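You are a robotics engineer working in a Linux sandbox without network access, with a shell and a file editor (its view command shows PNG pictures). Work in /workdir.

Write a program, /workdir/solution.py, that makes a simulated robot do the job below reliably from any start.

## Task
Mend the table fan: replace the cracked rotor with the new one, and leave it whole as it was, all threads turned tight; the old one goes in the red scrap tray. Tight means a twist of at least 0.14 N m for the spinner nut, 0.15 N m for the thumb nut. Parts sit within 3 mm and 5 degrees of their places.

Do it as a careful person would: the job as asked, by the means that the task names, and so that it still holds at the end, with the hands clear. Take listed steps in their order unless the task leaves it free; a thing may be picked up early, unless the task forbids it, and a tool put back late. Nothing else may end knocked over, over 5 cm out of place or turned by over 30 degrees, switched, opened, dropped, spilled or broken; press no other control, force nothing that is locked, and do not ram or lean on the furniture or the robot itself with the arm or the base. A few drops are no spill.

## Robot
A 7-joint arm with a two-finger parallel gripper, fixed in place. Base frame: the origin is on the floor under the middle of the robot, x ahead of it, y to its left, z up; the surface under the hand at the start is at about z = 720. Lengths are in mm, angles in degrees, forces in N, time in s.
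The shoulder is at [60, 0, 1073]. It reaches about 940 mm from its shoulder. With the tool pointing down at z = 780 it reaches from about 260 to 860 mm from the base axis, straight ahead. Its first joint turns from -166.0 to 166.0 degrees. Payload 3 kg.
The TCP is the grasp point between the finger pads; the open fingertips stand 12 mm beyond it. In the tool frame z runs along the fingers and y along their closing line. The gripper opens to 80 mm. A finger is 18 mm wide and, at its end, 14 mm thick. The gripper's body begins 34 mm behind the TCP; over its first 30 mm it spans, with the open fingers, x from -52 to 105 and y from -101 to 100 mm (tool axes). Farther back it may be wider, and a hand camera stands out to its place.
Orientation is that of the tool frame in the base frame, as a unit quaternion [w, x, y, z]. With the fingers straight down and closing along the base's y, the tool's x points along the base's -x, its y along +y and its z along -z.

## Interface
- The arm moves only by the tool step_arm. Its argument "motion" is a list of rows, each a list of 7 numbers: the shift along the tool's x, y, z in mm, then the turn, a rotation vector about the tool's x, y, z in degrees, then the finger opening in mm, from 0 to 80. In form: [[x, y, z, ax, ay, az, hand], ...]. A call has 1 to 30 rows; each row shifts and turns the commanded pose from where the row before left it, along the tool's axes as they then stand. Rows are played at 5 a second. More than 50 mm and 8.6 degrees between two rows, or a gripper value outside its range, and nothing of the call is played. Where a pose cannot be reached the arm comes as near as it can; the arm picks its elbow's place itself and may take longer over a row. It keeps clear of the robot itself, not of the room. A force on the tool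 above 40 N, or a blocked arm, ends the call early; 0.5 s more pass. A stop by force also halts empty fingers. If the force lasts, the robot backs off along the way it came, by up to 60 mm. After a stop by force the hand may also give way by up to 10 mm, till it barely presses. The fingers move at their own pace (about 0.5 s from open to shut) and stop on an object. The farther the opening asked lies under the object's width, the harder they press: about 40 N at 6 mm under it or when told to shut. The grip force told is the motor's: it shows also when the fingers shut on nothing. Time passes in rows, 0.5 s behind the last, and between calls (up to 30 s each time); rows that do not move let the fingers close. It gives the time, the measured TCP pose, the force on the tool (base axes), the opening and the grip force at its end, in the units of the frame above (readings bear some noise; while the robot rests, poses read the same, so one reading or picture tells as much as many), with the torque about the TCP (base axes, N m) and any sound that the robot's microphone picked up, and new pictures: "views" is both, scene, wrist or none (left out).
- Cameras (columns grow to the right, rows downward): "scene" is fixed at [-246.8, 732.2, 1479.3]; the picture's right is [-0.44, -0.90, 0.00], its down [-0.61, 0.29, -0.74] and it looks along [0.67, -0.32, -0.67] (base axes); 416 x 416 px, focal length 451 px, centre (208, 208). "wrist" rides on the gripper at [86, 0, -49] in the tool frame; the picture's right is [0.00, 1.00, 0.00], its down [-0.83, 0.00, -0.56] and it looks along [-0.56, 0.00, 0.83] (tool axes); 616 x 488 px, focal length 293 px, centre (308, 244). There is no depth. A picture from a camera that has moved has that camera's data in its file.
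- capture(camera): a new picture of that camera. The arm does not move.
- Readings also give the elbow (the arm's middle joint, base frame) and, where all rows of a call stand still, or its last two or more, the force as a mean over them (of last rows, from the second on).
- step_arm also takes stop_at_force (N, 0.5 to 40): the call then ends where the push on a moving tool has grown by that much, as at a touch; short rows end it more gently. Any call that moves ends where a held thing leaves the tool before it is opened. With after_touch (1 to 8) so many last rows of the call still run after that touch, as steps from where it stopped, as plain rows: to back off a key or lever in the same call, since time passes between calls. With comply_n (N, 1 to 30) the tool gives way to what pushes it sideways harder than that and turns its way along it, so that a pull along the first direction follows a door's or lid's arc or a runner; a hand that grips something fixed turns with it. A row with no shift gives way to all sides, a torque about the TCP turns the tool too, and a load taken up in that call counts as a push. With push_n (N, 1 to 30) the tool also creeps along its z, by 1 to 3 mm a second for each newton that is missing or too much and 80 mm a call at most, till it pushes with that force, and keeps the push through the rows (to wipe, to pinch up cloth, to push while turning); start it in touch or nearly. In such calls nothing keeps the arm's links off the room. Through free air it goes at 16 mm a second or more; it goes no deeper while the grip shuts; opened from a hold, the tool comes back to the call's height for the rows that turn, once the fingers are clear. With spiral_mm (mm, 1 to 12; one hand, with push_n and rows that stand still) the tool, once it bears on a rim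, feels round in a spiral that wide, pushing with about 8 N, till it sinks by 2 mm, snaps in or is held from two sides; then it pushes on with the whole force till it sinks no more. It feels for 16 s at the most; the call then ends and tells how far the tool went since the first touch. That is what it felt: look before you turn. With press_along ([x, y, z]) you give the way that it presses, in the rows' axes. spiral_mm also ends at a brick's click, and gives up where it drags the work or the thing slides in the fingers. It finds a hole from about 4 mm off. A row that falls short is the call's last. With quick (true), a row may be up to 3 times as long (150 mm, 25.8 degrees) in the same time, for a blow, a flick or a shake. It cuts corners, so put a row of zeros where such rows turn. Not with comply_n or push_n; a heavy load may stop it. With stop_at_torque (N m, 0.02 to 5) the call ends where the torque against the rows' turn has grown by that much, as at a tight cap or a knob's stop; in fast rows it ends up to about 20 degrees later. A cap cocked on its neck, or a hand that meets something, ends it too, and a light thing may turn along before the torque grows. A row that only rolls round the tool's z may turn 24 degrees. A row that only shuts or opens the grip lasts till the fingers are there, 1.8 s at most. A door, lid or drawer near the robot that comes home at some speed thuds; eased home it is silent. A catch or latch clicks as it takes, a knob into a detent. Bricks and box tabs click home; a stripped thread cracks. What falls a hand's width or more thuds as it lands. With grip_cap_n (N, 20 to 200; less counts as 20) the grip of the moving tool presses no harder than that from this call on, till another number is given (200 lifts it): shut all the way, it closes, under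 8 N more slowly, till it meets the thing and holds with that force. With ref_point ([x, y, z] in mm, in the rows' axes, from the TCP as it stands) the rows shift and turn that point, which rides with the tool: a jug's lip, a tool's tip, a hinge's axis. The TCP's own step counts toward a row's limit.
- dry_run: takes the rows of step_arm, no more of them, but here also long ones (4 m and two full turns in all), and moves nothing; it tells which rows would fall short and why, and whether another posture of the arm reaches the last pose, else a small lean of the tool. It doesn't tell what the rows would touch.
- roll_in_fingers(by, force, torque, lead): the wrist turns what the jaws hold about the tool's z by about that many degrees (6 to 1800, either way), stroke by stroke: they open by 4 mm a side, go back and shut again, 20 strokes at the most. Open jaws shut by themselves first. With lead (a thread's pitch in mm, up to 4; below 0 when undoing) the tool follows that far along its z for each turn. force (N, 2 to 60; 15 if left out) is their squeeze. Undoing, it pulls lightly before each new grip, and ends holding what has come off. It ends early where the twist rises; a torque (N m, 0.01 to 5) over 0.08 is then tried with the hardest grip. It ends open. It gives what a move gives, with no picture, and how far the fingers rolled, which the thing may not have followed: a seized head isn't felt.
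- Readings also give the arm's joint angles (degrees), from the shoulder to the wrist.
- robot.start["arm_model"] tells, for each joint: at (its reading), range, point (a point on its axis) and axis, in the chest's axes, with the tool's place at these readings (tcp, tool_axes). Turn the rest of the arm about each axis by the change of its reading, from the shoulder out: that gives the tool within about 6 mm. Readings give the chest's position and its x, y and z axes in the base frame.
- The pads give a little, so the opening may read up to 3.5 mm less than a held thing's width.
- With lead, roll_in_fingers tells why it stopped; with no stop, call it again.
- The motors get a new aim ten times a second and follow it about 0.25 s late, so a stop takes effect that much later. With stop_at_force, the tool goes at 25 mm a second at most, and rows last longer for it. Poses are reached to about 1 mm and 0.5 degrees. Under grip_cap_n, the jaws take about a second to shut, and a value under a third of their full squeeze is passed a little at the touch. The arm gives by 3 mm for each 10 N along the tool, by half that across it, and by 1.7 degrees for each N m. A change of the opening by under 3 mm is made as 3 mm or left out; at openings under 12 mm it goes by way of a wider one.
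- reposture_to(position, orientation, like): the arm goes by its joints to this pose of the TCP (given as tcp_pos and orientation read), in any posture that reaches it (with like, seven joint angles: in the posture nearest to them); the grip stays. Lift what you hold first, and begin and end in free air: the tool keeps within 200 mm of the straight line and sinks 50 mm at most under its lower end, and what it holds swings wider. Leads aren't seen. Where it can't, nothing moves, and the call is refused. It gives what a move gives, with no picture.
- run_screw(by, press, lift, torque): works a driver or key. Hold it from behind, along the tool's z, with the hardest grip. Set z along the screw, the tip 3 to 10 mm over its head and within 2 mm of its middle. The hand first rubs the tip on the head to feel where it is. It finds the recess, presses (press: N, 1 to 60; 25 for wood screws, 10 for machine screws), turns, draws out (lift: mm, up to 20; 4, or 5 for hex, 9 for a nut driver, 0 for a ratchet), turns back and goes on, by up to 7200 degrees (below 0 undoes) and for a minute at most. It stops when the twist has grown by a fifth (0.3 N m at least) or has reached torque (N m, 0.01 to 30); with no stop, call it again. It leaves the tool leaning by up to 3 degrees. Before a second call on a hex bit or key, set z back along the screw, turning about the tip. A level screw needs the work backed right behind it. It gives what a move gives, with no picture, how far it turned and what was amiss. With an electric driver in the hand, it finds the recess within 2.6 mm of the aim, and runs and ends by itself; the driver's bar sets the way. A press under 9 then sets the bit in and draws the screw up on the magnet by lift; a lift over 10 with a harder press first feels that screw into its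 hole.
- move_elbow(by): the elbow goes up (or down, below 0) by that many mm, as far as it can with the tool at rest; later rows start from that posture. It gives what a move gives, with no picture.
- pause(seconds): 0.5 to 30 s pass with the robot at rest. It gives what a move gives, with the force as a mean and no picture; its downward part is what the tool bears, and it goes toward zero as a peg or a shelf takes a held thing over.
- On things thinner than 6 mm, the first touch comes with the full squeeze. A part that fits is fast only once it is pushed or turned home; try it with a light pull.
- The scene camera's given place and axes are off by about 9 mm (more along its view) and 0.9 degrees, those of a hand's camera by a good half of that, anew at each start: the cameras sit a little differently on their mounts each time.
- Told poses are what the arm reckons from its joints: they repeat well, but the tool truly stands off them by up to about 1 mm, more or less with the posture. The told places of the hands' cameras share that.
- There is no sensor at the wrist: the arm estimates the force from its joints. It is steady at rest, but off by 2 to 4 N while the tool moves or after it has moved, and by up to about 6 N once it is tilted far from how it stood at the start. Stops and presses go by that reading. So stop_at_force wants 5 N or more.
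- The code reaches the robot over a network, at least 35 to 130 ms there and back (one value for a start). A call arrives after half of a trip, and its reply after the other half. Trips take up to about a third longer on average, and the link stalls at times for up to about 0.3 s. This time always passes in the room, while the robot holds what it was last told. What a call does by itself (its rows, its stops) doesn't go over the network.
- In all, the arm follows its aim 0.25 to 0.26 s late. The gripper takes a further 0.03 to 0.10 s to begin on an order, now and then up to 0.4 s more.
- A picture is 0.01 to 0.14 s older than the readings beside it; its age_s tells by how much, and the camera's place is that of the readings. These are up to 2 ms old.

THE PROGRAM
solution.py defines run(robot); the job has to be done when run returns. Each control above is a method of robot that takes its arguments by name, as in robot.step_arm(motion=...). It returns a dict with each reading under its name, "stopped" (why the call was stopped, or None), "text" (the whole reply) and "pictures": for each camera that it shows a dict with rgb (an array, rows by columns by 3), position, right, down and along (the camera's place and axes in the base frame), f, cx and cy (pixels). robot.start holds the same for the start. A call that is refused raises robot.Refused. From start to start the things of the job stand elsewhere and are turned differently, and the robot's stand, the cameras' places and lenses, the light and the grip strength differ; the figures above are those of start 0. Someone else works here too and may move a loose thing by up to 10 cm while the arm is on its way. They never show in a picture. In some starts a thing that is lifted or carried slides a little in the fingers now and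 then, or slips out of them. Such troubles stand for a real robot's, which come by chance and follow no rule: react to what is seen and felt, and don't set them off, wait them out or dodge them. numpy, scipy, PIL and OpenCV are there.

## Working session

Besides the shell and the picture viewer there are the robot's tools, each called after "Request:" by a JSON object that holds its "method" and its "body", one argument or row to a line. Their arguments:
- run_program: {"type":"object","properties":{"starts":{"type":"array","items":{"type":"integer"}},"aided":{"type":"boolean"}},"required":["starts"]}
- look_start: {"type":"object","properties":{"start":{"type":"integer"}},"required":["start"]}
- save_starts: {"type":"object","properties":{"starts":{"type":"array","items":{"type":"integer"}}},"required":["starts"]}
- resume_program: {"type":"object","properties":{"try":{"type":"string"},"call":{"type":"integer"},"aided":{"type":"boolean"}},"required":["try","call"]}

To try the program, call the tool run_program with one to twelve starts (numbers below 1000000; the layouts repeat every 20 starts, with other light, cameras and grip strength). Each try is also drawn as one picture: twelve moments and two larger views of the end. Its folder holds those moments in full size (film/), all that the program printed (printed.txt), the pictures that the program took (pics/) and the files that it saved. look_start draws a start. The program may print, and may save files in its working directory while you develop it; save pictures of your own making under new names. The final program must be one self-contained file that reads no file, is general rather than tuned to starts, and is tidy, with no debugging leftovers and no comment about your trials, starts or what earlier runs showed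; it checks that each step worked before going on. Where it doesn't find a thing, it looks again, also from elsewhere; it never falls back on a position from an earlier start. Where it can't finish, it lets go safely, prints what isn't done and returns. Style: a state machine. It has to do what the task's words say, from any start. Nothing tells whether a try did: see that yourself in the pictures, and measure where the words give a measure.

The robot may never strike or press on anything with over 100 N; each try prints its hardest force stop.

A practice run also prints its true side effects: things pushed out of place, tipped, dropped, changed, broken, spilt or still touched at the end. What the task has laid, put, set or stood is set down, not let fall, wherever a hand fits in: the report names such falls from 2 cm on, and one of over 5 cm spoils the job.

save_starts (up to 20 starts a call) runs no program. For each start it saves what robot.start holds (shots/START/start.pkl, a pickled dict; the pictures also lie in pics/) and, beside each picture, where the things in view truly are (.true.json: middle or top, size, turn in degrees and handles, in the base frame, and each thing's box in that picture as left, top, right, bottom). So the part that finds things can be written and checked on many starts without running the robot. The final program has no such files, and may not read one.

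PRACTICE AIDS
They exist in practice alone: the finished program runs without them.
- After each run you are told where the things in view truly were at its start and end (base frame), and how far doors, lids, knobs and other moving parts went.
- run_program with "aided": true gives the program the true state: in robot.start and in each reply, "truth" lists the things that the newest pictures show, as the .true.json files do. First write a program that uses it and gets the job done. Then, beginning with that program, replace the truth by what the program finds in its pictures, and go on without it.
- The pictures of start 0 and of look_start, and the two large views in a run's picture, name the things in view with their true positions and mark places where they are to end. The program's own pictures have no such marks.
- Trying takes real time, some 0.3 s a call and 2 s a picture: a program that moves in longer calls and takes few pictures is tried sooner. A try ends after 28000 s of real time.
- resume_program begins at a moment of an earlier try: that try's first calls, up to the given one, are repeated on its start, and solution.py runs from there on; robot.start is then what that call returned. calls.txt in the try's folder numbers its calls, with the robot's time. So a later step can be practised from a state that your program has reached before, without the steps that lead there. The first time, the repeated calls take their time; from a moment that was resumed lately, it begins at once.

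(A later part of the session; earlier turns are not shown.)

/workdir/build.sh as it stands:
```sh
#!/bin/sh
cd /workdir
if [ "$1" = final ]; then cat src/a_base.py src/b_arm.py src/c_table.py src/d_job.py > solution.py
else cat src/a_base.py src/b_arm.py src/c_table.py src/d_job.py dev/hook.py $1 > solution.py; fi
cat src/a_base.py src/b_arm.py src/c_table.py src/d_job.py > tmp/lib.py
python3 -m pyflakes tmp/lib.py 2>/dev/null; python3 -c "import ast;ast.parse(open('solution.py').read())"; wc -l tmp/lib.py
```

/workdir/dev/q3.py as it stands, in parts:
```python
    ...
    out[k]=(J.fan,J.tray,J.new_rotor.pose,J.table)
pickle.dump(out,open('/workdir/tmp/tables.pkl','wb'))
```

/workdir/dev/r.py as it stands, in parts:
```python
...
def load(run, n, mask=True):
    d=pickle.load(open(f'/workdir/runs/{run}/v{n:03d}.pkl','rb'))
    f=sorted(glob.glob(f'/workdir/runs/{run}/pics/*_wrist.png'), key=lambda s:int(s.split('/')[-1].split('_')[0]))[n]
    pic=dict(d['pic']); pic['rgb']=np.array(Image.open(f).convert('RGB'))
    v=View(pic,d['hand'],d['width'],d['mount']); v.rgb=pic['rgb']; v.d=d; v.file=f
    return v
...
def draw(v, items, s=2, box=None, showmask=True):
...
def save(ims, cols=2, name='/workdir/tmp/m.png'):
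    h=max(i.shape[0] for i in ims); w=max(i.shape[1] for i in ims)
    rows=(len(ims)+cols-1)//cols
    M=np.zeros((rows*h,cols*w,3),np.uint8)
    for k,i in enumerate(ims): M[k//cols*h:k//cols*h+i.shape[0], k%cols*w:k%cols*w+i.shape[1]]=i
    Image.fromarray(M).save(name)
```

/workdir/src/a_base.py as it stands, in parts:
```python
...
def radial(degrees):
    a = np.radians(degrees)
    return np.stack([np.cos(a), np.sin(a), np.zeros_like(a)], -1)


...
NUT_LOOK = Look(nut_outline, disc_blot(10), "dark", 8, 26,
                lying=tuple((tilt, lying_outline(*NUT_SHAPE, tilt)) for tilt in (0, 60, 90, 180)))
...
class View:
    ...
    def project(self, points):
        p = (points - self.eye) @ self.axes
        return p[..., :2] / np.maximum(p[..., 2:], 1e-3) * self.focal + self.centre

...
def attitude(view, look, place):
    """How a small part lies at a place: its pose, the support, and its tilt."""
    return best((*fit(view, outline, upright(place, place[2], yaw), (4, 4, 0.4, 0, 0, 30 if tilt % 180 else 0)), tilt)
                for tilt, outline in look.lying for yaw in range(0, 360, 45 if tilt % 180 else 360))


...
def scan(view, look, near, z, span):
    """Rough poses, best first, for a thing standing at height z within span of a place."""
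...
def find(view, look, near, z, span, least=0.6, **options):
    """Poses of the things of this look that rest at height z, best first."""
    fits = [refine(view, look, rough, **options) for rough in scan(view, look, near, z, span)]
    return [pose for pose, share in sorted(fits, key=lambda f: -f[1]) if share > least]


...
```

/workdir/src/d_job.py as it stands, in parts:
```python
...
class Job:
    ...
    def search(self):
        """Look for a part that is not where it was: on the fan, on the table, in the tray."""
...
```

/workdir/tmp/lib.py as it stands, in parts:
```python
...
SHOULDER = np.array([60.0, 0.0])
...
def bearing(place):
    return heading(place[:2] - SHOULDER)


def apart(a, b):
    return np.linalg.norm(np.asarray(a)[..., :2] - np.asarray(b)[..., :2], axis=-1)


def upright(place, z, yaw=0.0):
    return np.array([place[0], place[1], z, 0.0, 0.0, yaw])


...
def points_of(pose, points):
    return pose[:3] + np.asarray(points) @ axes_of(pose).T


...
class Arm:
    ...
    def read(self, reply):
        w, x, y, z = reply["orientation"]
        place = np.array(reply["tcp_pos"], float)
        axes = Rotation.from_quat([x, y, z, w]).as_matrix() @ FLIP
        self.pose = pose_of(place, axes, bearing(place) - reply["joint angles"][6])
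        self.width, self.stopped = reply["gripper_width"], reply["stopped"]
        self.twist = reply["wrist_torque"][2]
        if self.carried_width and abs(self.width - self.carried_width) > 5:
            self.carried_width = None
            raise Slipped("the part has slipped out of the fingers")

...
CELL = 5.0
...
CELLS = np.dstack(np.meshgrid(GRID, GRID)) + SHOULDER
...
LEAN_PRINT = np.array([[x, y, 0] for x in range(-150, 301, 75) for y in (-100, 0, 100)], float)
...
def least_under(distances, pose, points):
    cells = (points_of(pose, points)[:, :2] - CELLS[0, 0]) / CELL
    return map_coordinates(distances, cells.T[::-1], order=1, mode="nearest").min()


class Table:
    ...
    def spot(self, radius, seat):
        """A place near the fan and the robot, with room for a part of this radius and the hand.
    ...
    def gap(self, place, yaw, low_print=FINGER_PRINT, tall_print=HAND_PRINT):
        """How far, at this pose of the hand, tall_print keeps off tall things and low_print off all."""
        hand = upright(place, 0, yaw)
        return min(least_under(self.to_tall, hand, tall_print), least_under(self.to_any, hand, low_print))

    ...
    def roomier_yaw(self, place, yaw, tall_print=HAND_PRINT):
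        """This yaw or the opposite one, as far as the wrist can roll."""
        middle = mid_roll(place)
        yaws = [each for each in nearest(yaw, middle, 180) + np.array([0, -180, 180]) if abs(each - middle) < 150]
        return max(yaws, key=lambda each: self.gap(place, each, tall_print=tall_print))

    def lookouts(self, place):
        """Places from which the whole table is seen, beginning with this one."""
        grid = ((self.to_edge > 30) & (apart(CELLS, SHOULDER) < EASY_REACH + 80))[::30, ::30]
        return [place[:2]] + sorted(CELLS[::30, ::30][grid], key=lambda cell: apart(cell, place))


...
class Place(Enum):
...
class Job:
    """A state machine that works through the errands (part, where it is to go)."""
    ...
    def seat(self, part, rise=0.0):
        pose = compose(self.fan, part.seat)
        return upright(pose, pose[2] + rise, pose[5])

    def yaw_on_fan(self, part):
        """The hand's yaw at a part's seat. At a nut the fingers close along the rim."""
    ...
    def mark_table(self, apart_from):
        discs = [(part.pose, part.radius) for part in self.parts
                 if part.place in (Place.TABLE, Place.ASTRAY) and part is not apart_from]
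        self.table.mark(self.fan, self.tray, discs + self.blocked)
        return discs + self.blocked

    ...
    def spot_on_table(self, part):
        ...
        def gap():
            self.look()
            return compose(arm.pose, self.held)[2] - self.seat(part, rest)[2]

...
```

```bash
cd /workdir && ./build.sh && cat > dev/q4.py <<'EOF'
from r import *
import lib
T=pickle.load(open('/workdir/tmp/tables.pkl','rb'))
class Rb: start=dict(orientation=[0,0,1,0],tcp_pos=[300,300,1000],gripper_width=80,stopped=None,wrist_torque=[0,0,0],**{'joint angles':[0]*7})
ims=[]
for k,(fan,tray,rot,table) in sorted(T.items()):
    table.__class__=Table
    J=Job(Rb); J.fan,J.tray,J.table=fan,tray,table; J.rim_z=fan[2]; J.new_rotor.pose=rot
    im=np.full(table.to_edge.shape+(3,),60,np.uint8); im[table.to_edge>0]=(200,200,190); im[table.to_unknown==0]=(90,90,200)
    S=2; im=cv2.resize(im,None,fx=S,fy=S,interpolation=cv2.INTER_NEAREST)
    px=lambda p: tuple(int(v) for v in (np.asarray(p)[:2]-CELLS[0,0])/CELL*S)
    cv2.circle(im,px(fan),int(130/CELL*S),(0,150,150),-1); cv2.circle(im,px(rot),int(88/CELL*S),(255,255,255),-1)
    cv2.fillConvexPoly(im,np.array([px(p) for p in points_of(tray,[[a*111,b*111,0] for a,b in((1,1),(1,-1),(-1,-1),(-1,1))])]),(200,0,0))
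    line=[]
    for part in (*J.nuts,J.grille,J.spinner):
        J.held=np.array([0,0,-part.grip,0,0,60.]); J.arm.pose=upright(J.seat(part),1000,J.yaw_on_fan(part))
        try: spot,yaw=J.spot_on_table(part)
        except Trouble as e: line.append('NOROOM'); continue
        s=J.seat(part); ts=np.linspace(0,1,200)[:,None]; path=s[:2]+ts*(spot-s)[:2]
        over=(apart(path,fan)<130).mean()*apart(spot,s)
        room=least_under(table.to_any,spot,np.zeros((1,3)))-part.radius
        line.append(f"{part.name[0]} d{apart(spot,s):.0f} ov{over:.0f} rm{room:.0f} e{least_under(table.to_edge,spot,np.zeros((1,3))):.0f} gap{table.gap(spot,yaw):.0f}")
        part.place,part.pose=Place.TABLE,spot
        cv2.circle(im,px(spot),max(2,int(part.radius/CELL*S)),(0,0,0),1 if part is J.grille else -1); cv2.line(im,px(s),px(spot),(0,0,255),1)
        if part is J.nuts[2] or part is J.spinner:
            J.mark_table(None)
            try:
                r=upright(table.spot(105,fan),720); y=table.roomier_yaw(r,bearing(r)+90,LEAN_PRINT)
                line.append(f"[R gap{table.gap(r,y,tall_print=LEAN_PRINT):.0f} any{least_under(table.to_any,r,np.zeros((1,3))):.0f} y{y-bearing(r):.0f}]"); cv2.circle(im,px(r),4,(0,200,0) if part is J.spinner else (255,160,0),-1)
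            except Trouble: line.append('[R none]')
    for p in table.lookouts(fan)[1:]: cv2.circle(im,px(p),1,(255,0,255),-1)
    print(k,len(table.lookouts(fan)),' | '.join(line))
    cv2.circle(im,px(SHOULDER),5,(255,255,0),-1)
    im=np.ascontiguousarray(im[150:,330:][::-1]); im=im[:420,:390].copy() if False else im
    cv2.putText(im,str(k),(5,25),0,0.8,(255,255,255),2); ims.append(im)
save(ims,5)
EOF
cd dev && python3 q4.py
```

```text
1605 tmp/lib.py
0 17 t d167 ov17 rm66 e74 gap31 | t d133 ov17 rm48 e56 gap17 | t d498 ov139 rm59 e70 gap28 | [R gap128 any136 y90] | g d498 ov129 rm32 e88 gap102 | s d232 ov130 rm42 e56 gap23 | [R gap60 any106 y-90]
1 26 t d124 ov17 rm54 e60 gap20 | t d172 ov16 rm41 e49 gap27 | t d349 ov38 rm63 e256 gap51 | [R gap6 any136 y90] | g d427 ov130 rm25 e193 gap37 | s d247 ov130 rm56 e228 gap17 | [R gap66 any110 y90]
2 17 t d141 ov16 rm60 e67 gap20 | t d589 ov203 rm59 e70 gap26 | t d240 ov97 rm53 e235 gap8 | [R gap83 any117 y90] | g d543 ov130 rm6 e63 gap95 | s d226 ov130 rm34 e133 gap14 | [R none]
3 17 t d170 ov16 rm59 e67 gap29 | t d308 ov17 rm59 e67 gap38 | t d514 ov123 rm60 e105 gap30 | [R gap122 any136 y90] | g d449 ov130 rm32 e88 gap102 | s d232 ov130 rm41 e56 gap26 | [R none]
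4 16 t d169 ov16 rm60 e67 gap25 | t d129 ov16 rm54 e63 gap25 | t d431 ov155 rm60 e67 gap50 | [R gap123 any135 y90] | g d493 ov131 rm33 e90 gap103 | s d316 ov130 rm44 e60 gap25 | [R gap106 any118 y90]
5 21 t d288 ov24 rm55 e240 gap25 | t d167 ov17 rm59 e67 gap26 | t d399 ov154 rm59 e84 gap26 | [R gap109 any136 y90] | g d468 ov131 rm30 e91 gap107 | s d429 ov131 rm55 e74 gap49 | [R gap67 any111 y90]
6 22 t d124 ov17 rm50 e56 gap24 | t d135 ov16 rm60 e67 gap26 | t d409 ov72 rm61 e186 gap26 | [R gap65 any134 y90] | g d381 ov130 rm29 e88 gap99 | s d468 ov131 rm54 e70 gap46 | [R gap60 any106 y90]
7 27 t d168 ov16 rm97 e67 gap47 | t d384 ov17 rm60 e67 gap74 | t d238 ov70 rm59 e291 gap27 | [R gap95 any137 y-90] | g d520 ov130 rm30 e88 gap110 | s d243 ov130 rm52 e144 gap12 | [R gap102 any121 y90]
8 16 t d126 ov16 rm53 e63 gap21 | t d357 ov23 rm43 e154 gap26 | t d464 ov144 rm62 e70 gap38 | [R gap103 any137 y-90] | g d519 ov130 rm26 e84 gap114 | s d301 ov130 rm37 e49 gap19 | [R gap81 any120 y90]
9 22 t d140 ov16 rm59 e70 gap19 | t d141 ov16 rm59 e67 gap38 | t d243 ov97 rm56 e245 gap10 | [R gap83 any136 y-90] | g d418 ov130 rm30 e88 gap112 | s d241 ov130 rm45 e137 gap21 | [R gap86 any113 y90]
10 21 t d215 ov46 rm59 e267 gap26 | t d167 ov17 rm63 e67 gap29 | t d351 ov68 rm60 e249 gap48 | [R gap103 any136 y90] | g d520 ov130 rm31 e88 gap109 | s d358 ov131 rm54 e67 gap28 | [R gap99 any107 y90]
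11 26 t d307 ov25 rm61 e214 gap26 | t d167 ov17 rm105 e70 gap70 | t d386 ov150 rm59 e98 gap25 | [R gap122 any139 y-90] | g d501 ov130 rm32 e91 gap110 | s d420 ov130 rm56 e70 gap61 | [R gap84 any126 y90]
12 16 t d119 ov17 rm43 e49 gap12 | t d227 ov17 rm60 e67 gap33 | t d451 ov138 rm61 e91 gap28 | [R gap101 any126 y90] | g d482 ov130 rm22 e77 gap96 | s d277 ov130 rm42 e56 gap26 | [R gap92 any118 y90]
13 22 t d140 ov16 rm60 e67 gap19 | t d281 ov41 rm60 e287 gap27 | t d223 ov52 rm62 e291 gap29 | [R gap115 any138 y90] | g d526 ov131 rm28 e84 gap100 | s d317 ov130 rm38 e53 gap22 | [R gap89 any130 y90]
14 21 t d129 ov16 rm56 e60 gap22 | t d410 ov18 rm59 e84 gap33 | t d253 ov73 rm62 e258 gap27 | [R gap6 any135 y-90] | g d322 ov131 rm27 e241 gap68 | s d351 ov130 rm53 e222 gap28 | [R gap88 any119 y90]
15 22 t d165 ov16 rm62 e70 gap30 | t d121 ov17 rm46 e53 gap20 | t d384 ov60 rm60 e210 gap28 | [R gap123 any136 y90] | g d449 ov130 rm32 e88 gap102 | s d230 ov130 rm42 e53 gap20 | [R gap68 any114 y-90]
16 17 t d115 ov17 rm40 e49 gap7 | t d166 ov17 rm97 e74 gap66 | t d371 ov143 rm59 e119 gap31 | [R gap113 any136 y90] | g d500 ov130 rm30 e91 gap108 | s d403 ov131 rm54 e70 gap65 | [R gap80 any115 y90]
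17 22 t d156 ov16 rm59 e67 gap26 | t d147 ov16 rm59 e67 gap25 | t d204 ov54 rm57 e322 gap11 | [R gap100 any123 y90] | g d550 ov129 rm13 e67 gap84 | s d324 ov130 rm36 e53 gap21 | [R gap88 any116 y90]
18 21 t d129 ov17 rm46 e53 gap22 | t d128 ov16 rm53 e63 gap25 | t d339 ov47 rm60 e256 gap34 | [R gap111 any136 y90] | g d476 ov131 rm33 e88 gap107 | s d327 ov131 rm38 e53 gap19 | [R gap21 any106 y90]
19 22 t d123 ov17 rm50 e56 gap17 | t d167 ov17 rm61 e67 gap27 | t d412 ov161 rm54 e63 gap26 | [R gap50 any135 y90] | g d380 ov131 rm31 e88 gap100 | s d234 ov130 rm38 e53 gap25 | [R gap101 any121 y-90]
```

View /workdir/tmp/m.png

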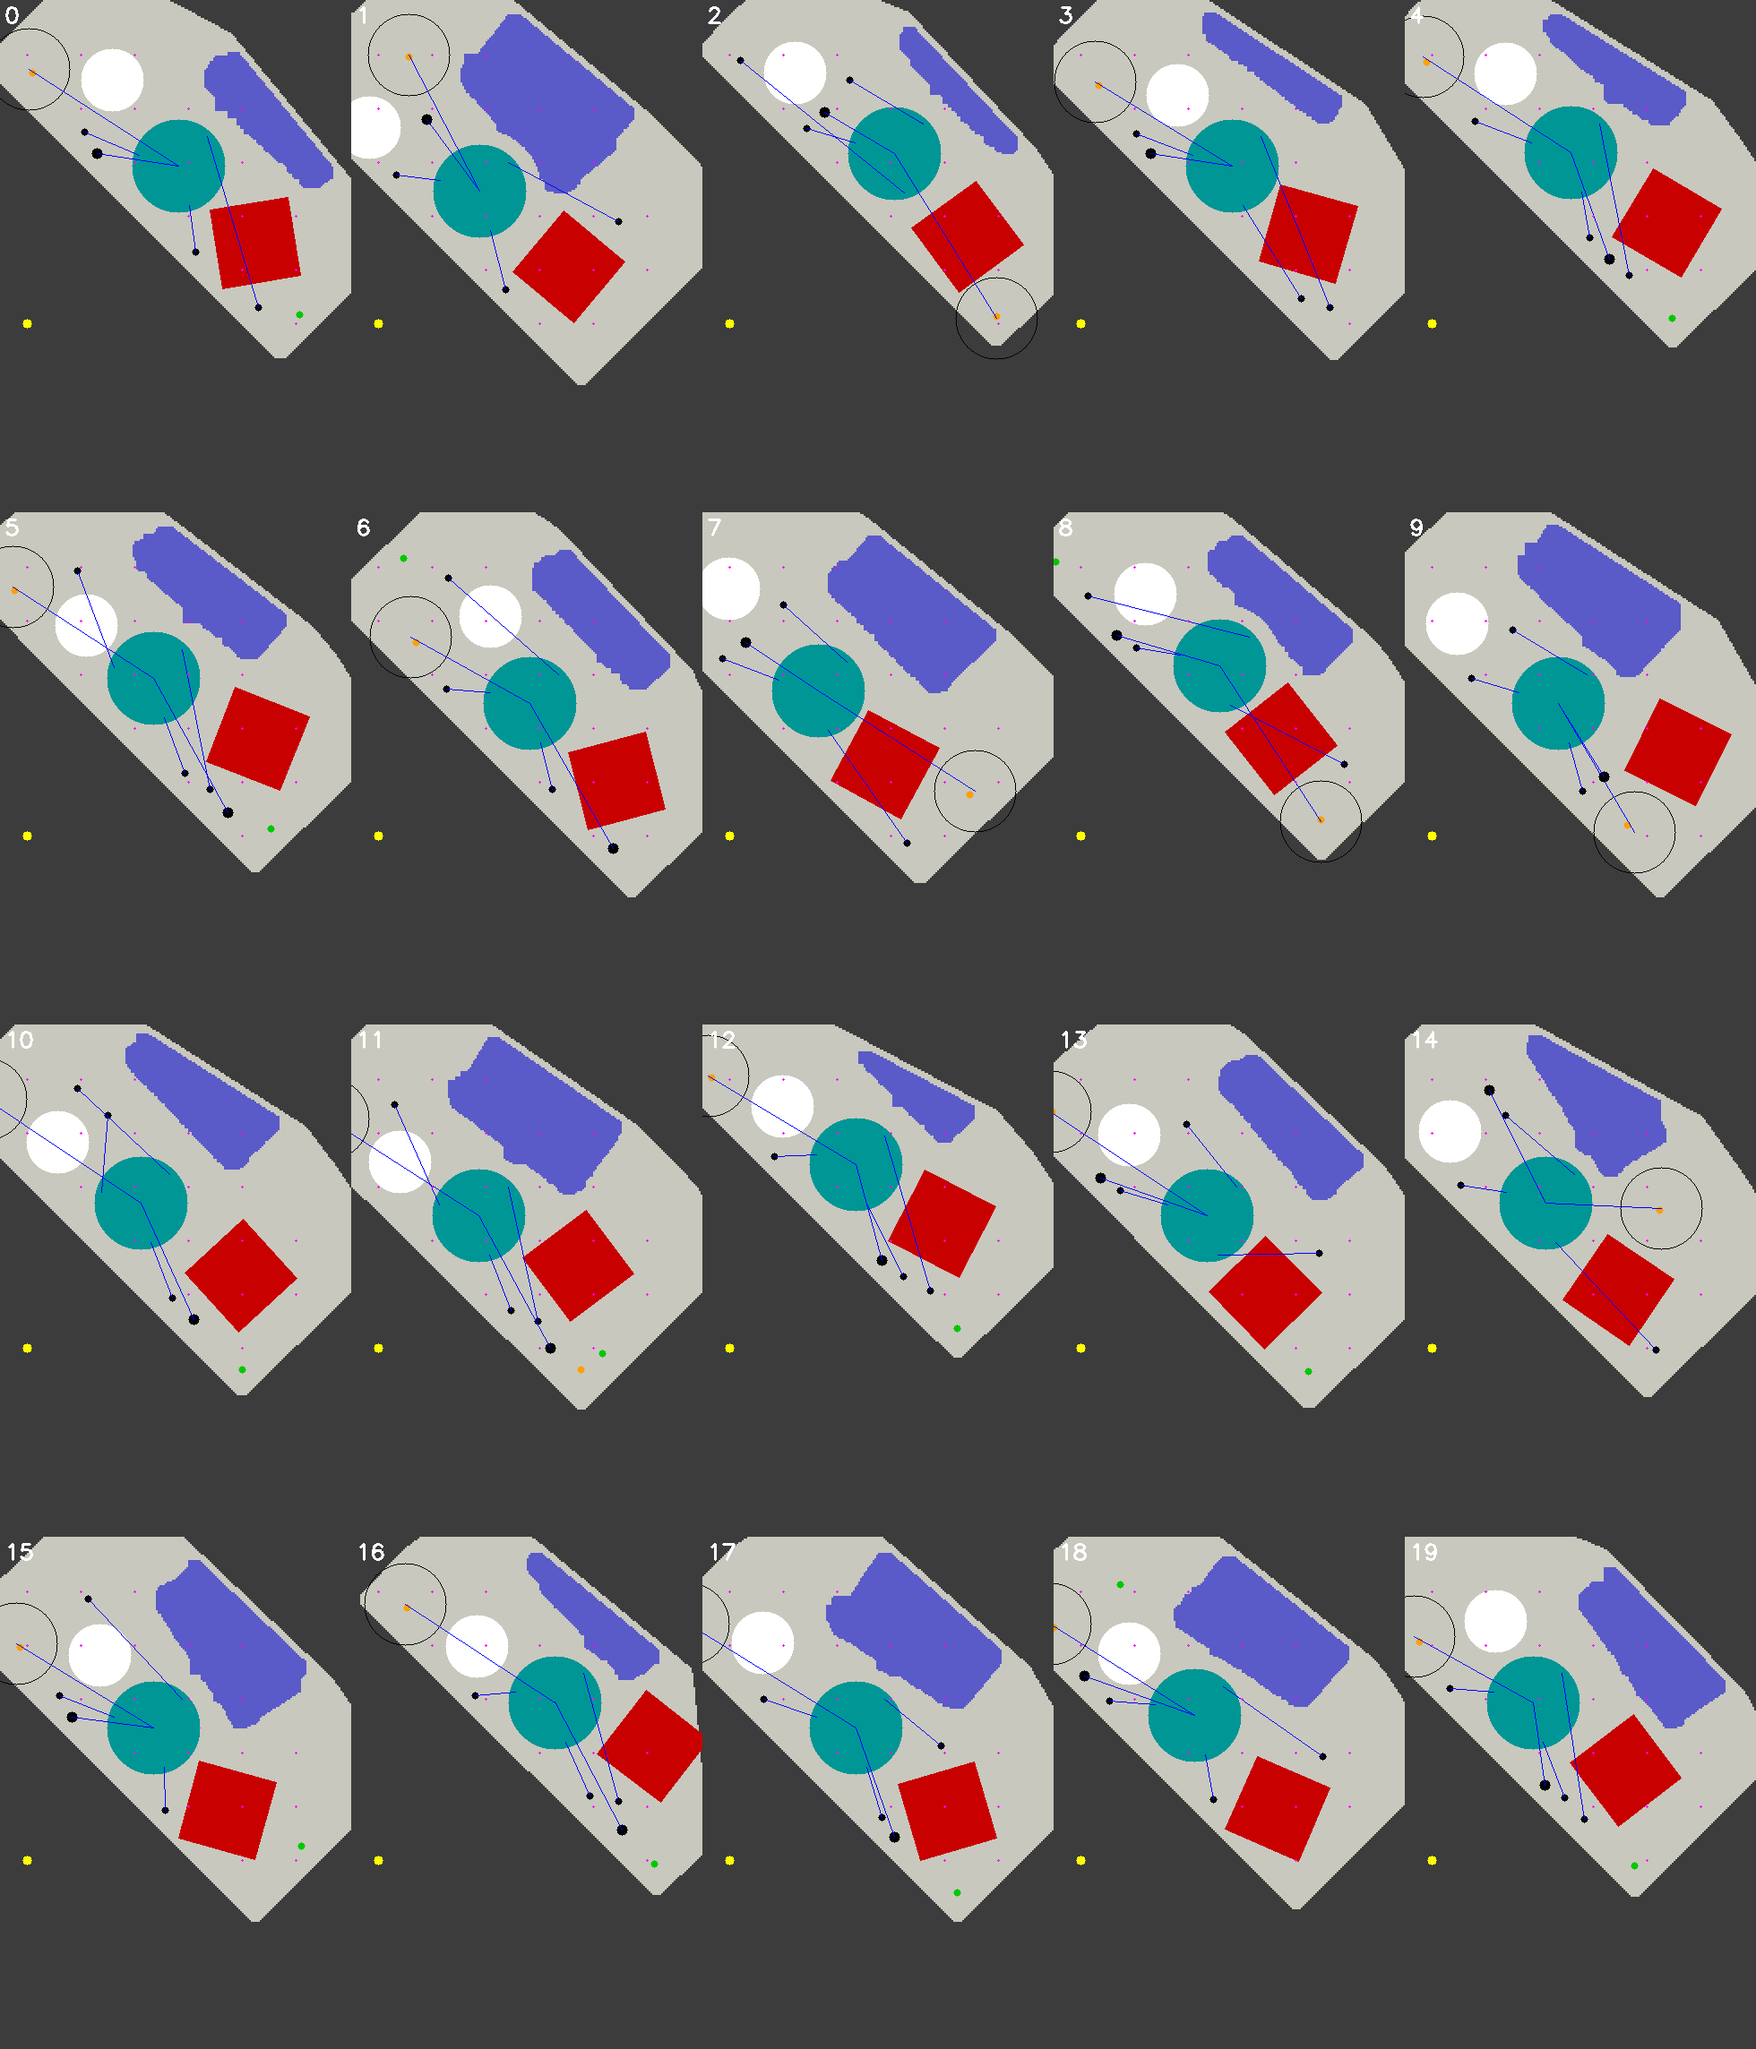

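```bash
cd /workdir/dev && cat > q5.py <<'EOF'
from r import *
import itertools
T=pickle.load(open('/workdir/tmp/tables.pkl','rb'))
class Rb: start=dict(orientation=[0,0,1,0],tcp_pos=[300,300,1000],gripper_width=80,stopped=None,wrist_torque=[0,0,0],**{'joint angles':[0]*7})
for order in ((0,1,2),(2,0,1),(2,1,0),(1,2,0)):
  D=[];O=[];G=[];RG=[]
  for k,(fan,tray,rot,table) in sorted(T.items()):
    table.__class__=Table
    J=Job(Rb); J.fan,J.tray,J.table=fan,tray,table; J.rim_z=fan[2]; J.new_rotor.pose=rot
    d=o=0
    for part in (*[J.nuts[i] for i in order],J.grille,J.spinner):
        J.held=np.array([0,0,-part.grip,0,0,60.]); J.arm.pose=upright(J.seat(part),1000,J.yaw_on_fan(part))
        spot,yaw=J.spot_on_table(part)
        s=J.seat(part); ts=np.linspace(0,1,200)[:,None]; path=s[:2]+ts*(spot-s)[:2]
        if part in J.nuts: o+=(apart(path,fan)<130).mean()*apart(spot,s); d+=apart(spot,s)
        if part is J.grille: RG.append(least_under(table.to_any,spot,np.zeros((1,3)))-part.radius)
        G.append(table.gap(spot,yaw))
        part.place,part.pose=Place.TABLE,spot
    D.append(d);O.append(o)
  print(order,np.mean(D).round(),np.mean(O).round(),np.sort(G)[:6],np.sort(RG)[:3])
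EOF
python3 q5.py
cat > q6.py <<'EOF'
from r import *
import os,re,time
for run in sorted(r for r in os.listdir('/workdir/runs') if r.startswith('014')):
    for l in open(f'/workdir/runs/{run}/printed.txt'):
        m=re.search(r'r (\d+) z (\d+) tilt (\d+).* pics (\d+)',l)
        if not m: continue
        r,z,tilt,n=map(int,m.groups())
        out=[]
        for i in range(n-1,n+3):
            v=load(run,i); fan=v.d['fan']; tz=fan[2]-135
            TT=[t for t in v.d['truth'] or [] if t['name']=='thumb nut']
            t0=time.process_time(); F=find(v,NUT_LOOK,v.hand[:2]+30*radial(bearing(v.hand))[:2],tz,180,0.7,loose=4); dt=time.process_time()-t0
            tgt=[t for t in TT if abs(apart(t['centre'],fan)-r)<4 and abs(t['centre'][2]-z)<3]
            hit=any(apart(p,t['centre'])<6 for p in F for t in tgt)
            false=[round(apart(p,fan)) for p in F if not any(apart(p,t['centre'])<6 and t['centre'][2]<740 for t in TT)]
            out.append(f"h{v.hand[2]-tz:.0f} {'HIT' if hit else 'miss' if tgt else '-'} F{false} {dt:.1f}s")
        print(run[9:],f'r{r} z{z} t{tilt}',' | '.join(out))
EOF
python3 q6.py
```

```text
(0, 1, 2) 743.0 148.0 [ 6.8  7.7 10.5 11.4 11.7 12.1] [ 5.9 13.0 21.7]
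(2, 0, 1) 704.0 169.0 [ 6.8  7.8 10.5 11.4 11.7 12.1] [ 5.9 13.0 21.7]
(2, 1, 0) 704.0 169.0 [ 6.8  7.8 10.5 11.4 11.7 12.1] [ 5.9 13.0 21.7]
(1, 2, 0) 710.0 159.0 [ 6.8  7.7 10.5 11.4 11.7 12.1] [ 5.9 13.0 21.7]
Still running in the background as job /tmp/bash_jobs.1000/d8bacd71b03d (pid 8576).
```

```bash
cat /tmp/bash_jobs.1000/d8bacd71b03d/stdout; top -bn1 | head -12
```

```text
(0, 1, 2) 743.0 148.0 [ 6.8  7.7 10.5 11.4 11.7 12.1] [ 5.9 13.0 21.7]
(2, 0, 1) 704.0 169.0 [ 6.8  7.8 10.5 11.4 11.7 12.1] [ 5.9 13.0 21.7]
(2, 1, 0) 704.0 169.0 [ 6.8  7.8 10.5 11.4 11.7 12.1] [ 5.9 13.0 21.7]
(1, 2, 0) 710.0 159.0 [ 6.8  7.7 10.5 11.4 11.7 12.1] [ 5.9 13.0 21.7]
top - 23:10:26 up 14:34,  0 users,  load average: 1.01, 1.00, 0.80
Tasks: 82 total, 2 running, 80 sleep, 0 d-sleep, 0 stopped, 0 zombie
%Cpu(s): 51.2 us,  0.0 sy,  0.0 ni, 48.8 id,  0.0 wa,  0.0 hi,  0.0 si,  0.0 st 
MiB Mem :   3984.7 total,   3434.0 free,    411.0 used,    395.5 buff/cache     
MiB Swap:      0.0 total,      0.0 free,      0.0 used.   3573.7 avail Mem 

  PID USER      PR  NI    VIRT    RES    SHR S  %CPU  %MEM     TIME+ COMMAND
 8583 agent     20   0  523980 124120  58212 R  98.8   3.0  16:22.02 python3.13
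    1 root      10 -10   66528  14124  10036 S   0.0   0.3   5:22.21 process_a+
    2 root      20   0       0      0      0 S   0.0   0.0   0:00.02 kthreadd
    3 root      20   0       0      0      0 S   0.0   0.0   0:00.00 pool_work+
    4 root       0 -20       0      0      0 I   0.0   0.0   0:00.00 kworker/R+
```

```bash
kill -- -$(cat /tmp/bash_jobs.1000/d8bacd71b03d/pid); cd /workdir/dev && cat > q7.py <<'EOF'
from r import *
import cProfile,pstats
v=load('014_start'+sys.argv[1],61); fan=v.d['fan']; tz=fan[2]-135
cProfile.run("F=find(v,NUT_LOOK,v.hand[:2],tz,180,0.7,loose=4)",'/tmp/p')
print(F); pstats.Stats('/tmp/p').sort_stats('cumtime').print_stats(18)
EOF
ls ../runs | grep 014; python3 q7.py $(ls ../runs | grep 014_ | head -1 | sed 's/.*start//') | cut -c1-150
```

```text
014_start0
014_start1
014_start10
014_start11
014_start14
014_start15
014_start2
014_start3
014_start4
014_start5
014_start6
014_start8
[array([474.6, 714.3, 719.9,   0.0,   0.0, 328.6]), array([481.7, 447.8, 720.0,   0.0,   0.0, 226.1]), array([318.9, 655.9, 720.0,   0.0,   0.0,  32.7
Mon Dec 28 23:10:46 2026    /tmp/p

         5588789 function calls (5549388 primitive calls) in 12.352 seconds

   Ordered by: cumulative time
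   List reduced from 291 to 18 due to restriction <18>

   ncalls  tottime  percall  cumtime  percall filename:lineno(function)
        1    0.000    0.000   12.352   12.352 {built-in method builtins.exec}
        1    0.000    0.000   12.352   12.352 <string>:1(<module>)
        1    0.000    0.000   12.352   12.352 /workdir/tmp/lib.py:566(find)
        8    0.000    0.000   12.341    1.543 /workdir/tmp/lib.py:549(refine)
        8    0.000    0.000   12.341    1.543 /workdir/tmp/lib.py:499(attitude)
        8    0.000    0.000   12.341    1.543 /workdir/tmp/lib.py:495(best)
  33961/8    0.016    0.000   12.341    1.543 {built-in method builtins.max}
      152    0.002    0.000   12.340    0.081 /workdir/tmp/lib.py:501(<genexpr>)
      144    0.011    0.000   12.338    0.086 /workdir/tmp/lib.py:474(fit)
    24278    0.230    0.000    8.382    0.000 /workdir/tmp/lib.py:484(costs)
```

```bash
cd /workdir/dev && cat > q6.py <<'EOF'
from r import *
import os,re,time
from multiprocessing import Pool
def one(a):
    run,r,z,tilt,n=a; out=[]
    for i in (n,n+1):
        v=load(run,i); fan=v.d['fan']; tz=fan[2]-135
        TT=[t for t in v.d['truth'] or [] if t['name']=='thumb nut']
        tgt=[t for t in TT if abs(apart(t['centre'],fan)-r)<4 and abs(t['centre'][2]-z)<3]
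        near=v.hand[:2]+30*radial(bearing(v.hand))[:2]
        C=scan(v,NUT_LOOK,near,tz,180)
        R=[attitude(v,NUT_LOOK,c) for c in C]
        s=[]
        for k,(p,q,t) in enumerate(R):
            real=[x for x in TT if apart(p,x['centre'])<6 and x['centre'][2]<740]
            if real: s.append(f"{'*' if real[0] in tgt else '+'}{k}:{q:.2f}/{t}")
            elif q>0.6: s.append(f"F{k}:{q:.2f}@{apart(p,fan):.0f}")
        out.append(f"h{v.hand[2]-tz:.0f} n{len(C)} "+' '.join(s)+('' if tgt else ' (not in view)'))
    print(run[9:],f'r{r} z{z} t{tilt}',' | '.join(out),flush=True)
A=[]
for run in sorted(r for r in os.listdir('/workdir/runs') if r.startswith('014')):
    for l in open(f'/workdir/runs/{run}/printed.txt'):
        m=re.search(r'r (\d+) z (\d+) tilt (\d+).* pics (\d+)',l)
        if m and 700<int(m[2])<740: A.append((run,*map(int,m.groups())))
Pool(2).map(one,A,1)
EOF
OMP_NUM_THREADS=1 python3 q6.py
```

```text
0 r166 z728 t0 h204 n8 +0:1.00/0 *1:1.00/0 F5:0.61@297 | h204 n8 F0:0.78@298 +1:1.00/0 *2:1.00/0 F5:0.63@296
0 r217 z728 t0 h204 n8 F0:0.80@297 *1:1.00/0 F3:0.74@330 F5:0.62@295 | h205 n8 F0:0.72@331 *1:1.00/0 F2:0.85@294 F4:0.73@363 F6:0.66@292
0 r273 z731 t90 h204 n8 *0:1.00/60 F1:0.61@300 F2:0.66@346 F6:0.76@270 | h204 n8 *0:1.00/90 F1:0.74@299 F2:0.62@341 F3:0.70@346 F5:0.62@354
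1 r163 z728 t0 h204 n8 *0:1.00/0 F1:0.70@67 F2:0.76@69 F3:0.62@47 F7:0.63@342 | h204 n8 *1:0.96/0 F2:0.77@343 F5:0.67@408 F7:0.71@310
1 r171 z728 t0 h204 n8 F0:0.61@62 *1:0.99/0 +2:1.00/0 | h204 n8 F0:0.62@15 *2:1.00/0 F3:0.60@383 +4:0.86/0 F7:0.68@408
1 r251 z731 t58 h203 n8 *0:1.00/60 F1:0.76@198 F2:0.69@272 F3:0.74@229 F7:0.64@454 | h205 n8 *0:1.00/60 F1:0.70@324 F4:0.77@198 F5:0.68@273 F7:0.78@230
10 r278 z728 t0 h204 n8 *0:1.00/0 F2:0.65@244 F7:0.61@243 | h204 n8 *0:1.00/0 F1:0.78@227 F2:0.72@235 F6:0.94@220
10 r174 z731 t90 h204 n8 *0:1.00/90 F3:0.72@360 F4:0.61@142 F6:0.78@279 | h205 n8 *0:1.00/90 F1:0.61@184 F3:0.70@216 F4:0.72@379 F5:0.72@88 F6:0.64@185
11 r272 z728 t0 h205 n8 *0:1.00/0 F1:0.83@243 | h203 n8 *0:1.00/0 F1:1.00@229 F2:0.81@242 F3:0.62@184 F5:0.72@315
11 r190 z731 t90 h205 n8 *0:1.00/90 F1:0.83@407 F2:0.71@328 F4:0.61@112 F5:0.80@346 F6:0.70@297 F7:0.77@339 | h204 n8 *0:1.00/90 F2:0.63@182 F3:0.83@326 F4:0.65@70 F5:0.72@299 F6:0.83@336 F7:0.68@215
14 r214 z728 t0 h204 n8 *1:1.00/0 | h205 n8 *0:1.00/0 F1:0.68@325 F2:0.64@369 F4:0.77@383
14 r161 z731 t90 h204 n8 F0:0.63@16 +1:1.00/0 *2:0.89/90 F3:0.62@163 F4:0.61@139 F5:0.67@20 F6:0.78@230 F7:0.76@356 | h205 n8 *0:0.96/90 +2:1.00/0 F5:0.62@301
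15 r131 z728 t0 h204 n8 *0:1.00/0 F1:0.72@131 F2:0.70@146 F4:0.76@230 F5:0.78@175 | h203 n8 F0:0.77@271 *1:1.00/0 F5:0.70@301 F6:0.81@230
15 r216 z728 t0 h204 n8 F0:0.79@271 +1:1.00/0 *2:1.00/0 F3:0.62@299 F5:0.68@311 F6:0.76@271 F7:0.67@304 | h203 n8 F0:0.83@269 +1:1.00/0 F2:0.67@292 *3:1.00/0 F4:0.77@312 F6:0.77@309
2 r245 z728 t0 h204 n8 F0:0.68@387 F1:0.74@355 *2:1.00/0 F4:0.63@356 F5:0.88@225 | h205 n8 F0:0.74@389 F1:0.81@355 *2:1.00/0 F3:0.62@399 F6:0.74@355 F7:0.65@240
2 r134 z728 t0 h204 n8 F0:0.62@29 F1:0.73@41 F2:0.77@149 F3:0.80@175 F4:0.65@57 F5:0.64@45 F6:0.61@145 | h204 n8 F0:0.70@97 F2:0.71@42 *3:1.00/0 F7:0.62@151
3 r225 z728 t0 h204 n8 F0:0.74@270 *1:1.00/0 F3:0.83@297 F5:0.68@228 F6:0.69@309 F7:0.62@220 | h204 n8 F0:0.79@271 *1:1.00/0 F2:0.74@292 F3:0.65@280 F4:0.68@284 F6:0.62@311
3 r478 z731 t90 h203 n8 *0:1.00/90 F1:0.65@279 F2:0.77@269 F3:0.66@252 *6:0.90/0 | h205 n8 *0:1.00/90 F1:0.68@276 F2:0.67@268 F5:0.81@482 F7:0.81@511
4 r200 z728 t0 h204 n8 *0:1.00/0 F1:0.66@313 F2:0.67@275 | h204 n8 F0:0.72@312 *1:1.00/0 F4:0.76@272
4 r197 z728 t0 h203 n8 *0:1.00/0 F1:0.68@314 F3:0.70@276 | h205 n8 F0:0.76@311 *1:1.00/0 F4:0.74@274 F5:0.64@334
4 r145 z728 t0 h204 n8 F0:0.65@50 +1:1.00/0 F2:0.70@312 *3:1.00/0 F5:0.72@277 F6:0.77@60 | h204 n8 F0:0.63@314 +1:1.00/0 *2:1.00/0 F3:0.65@54 F5:0.63@341 F7:0.79@275
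5 r188 z728 t0 h203 n8 *0:0.94/0 F1:0.89@224 F2:0.67@237 F3:0.65@97 F7:0.72@311 | h204 n8 F0:0.72@97 *1:0.96/0 F2:0.72@136 F3:1.00@212 F4:0.61@126 F5:0.64@286 F6:0.75@219 F7:0.83@98
5 r174 z728 t0 h205 n8 F0:0.62@47 +1:0.79/0 *2:0.99/0 | h205 n8 F1:0.70@77 +2:0.93/0 *3:0.94/0 F4:0.73@130 F5:0.60@174 F6:0.75@56 F7:0.70@142
6 r184 z728 t0 h203 n8 *0:0.94/0 F1:0.72@189 F2:0.72@126 F3:1.00@216 F4:0.77@156 F5:0.67@226 F6:0.70@293 | h205 n8 F0:0.83@117 F1:0.75@183 *2:0.97/0 F3:0.74@159 F4:0.74@136 F5:0.66@51 F7:0.70@190
6 r192 z731 t90 h204 n8 +1:1.00/0 *2:0.79/90 F4:0.63@190 F6:0.76@76 | h205 n8 F0:0.65@80 +1:1.00/0 F2:0.73@44 F3:0.65@150 F4:0.71@75 *5:0.48/60 F6:0.61@199
8 r199 z728 t0 h204 n8 F0:0.83@302 *1:1.00/0 F4:0.63@334 F5:0.60@259 F6:0.64@248 | h204 n8 F0:0.72@302 *1:1.00/0 F2:0.71@326 F7:0.80@223
8 r252 z728 t0 h205 n8 F0:0.72@305 *1:1.00/0 +2:1.00/0 F5:0.62@343 | h205 n8 F0:0.77@303 F1:0.71@326 *2:1.00/0 +3:1.00/0 F6:0.67@343
```

```bash
cd /workdir/dev && cat > q8.py <<'EOF'
from r import *
import os,re,time
from multiprocessing import Pool
def one(a):
    run,r,z,tilt,n=a; out=[]
    for i in (n,n+1):
        v=load(run,i); fan=v.d['fan']; tz=fan[2]-135
        TT=[t for t in v.d['truth'] or [] if t['name']=='thumb nut']
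        near=v.hand[:2]+30*radial(bearing(v.hand))[:2]
        for c in scan(v,NUT_LOOK,near,tz,180):
            p,q,t=attitude(v,NUT_LOOK,c)
            real=[x for x in TT if apart(p,x['centre'])<6 and x['centre'][2]<740]
            out.append((run,i,c,p,q,t,real[0]['tilt'] if real else None))
    return out
A=[]
for run in sorted(r for r in os.listdir('/workdir/runs') if r.startswith('014')):
    for l in open(f'/workdir/runs/{run}/printed.txt'):
        m=re.search(r'r (\d+) z (\d+) tilt (\d+).* pics (\d+)',l)
        if m and 700<int(m[2])<740: A.append((run,*map(int,m.groups())))
R=sum(Pool(2).map(one,A,1),[])
pickle.dump(R,open('/workdir/tmp/cands.pkl','wb'))
EOF
OMP_NUM_THREADS=1 python3 q8.py; cat > q9.py <<'EOF'
from r import *
R=pickle.load(open('/workdir/tmp/cands.pkl','rb'))
F=sorted([x for x in R if x[6] is None],key=lambda x:-x[4])[:32]; Tr=sorted([x for x in R if x[6] is not None],key=lambda x:x[4]); Tr=Tr[:12]+Tr[12::6][:12]
ims=[]
for run,i,c,p,q,t,real in F+Tr:
    v=load(run,i); u=v.project(p[:3]+[0,0,8]).astype(int); x,y=np.clip(u[0]-28,0,560),np.clip(u[1]-28,0,432)
    im=draw(v,[(dict(NUT_LOOK.lying)[t],p)],4,(x,y,x+56,y+56)).copy(); cv2.putText(im,f"{'F' if real is None else 'T'} {q:.2f} {t}",(3,16),0,0.55,(255,255,0),2); ims.append(im)
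save(ims,8)
EOF
python3 q9.py
```

```text
(no output)
```

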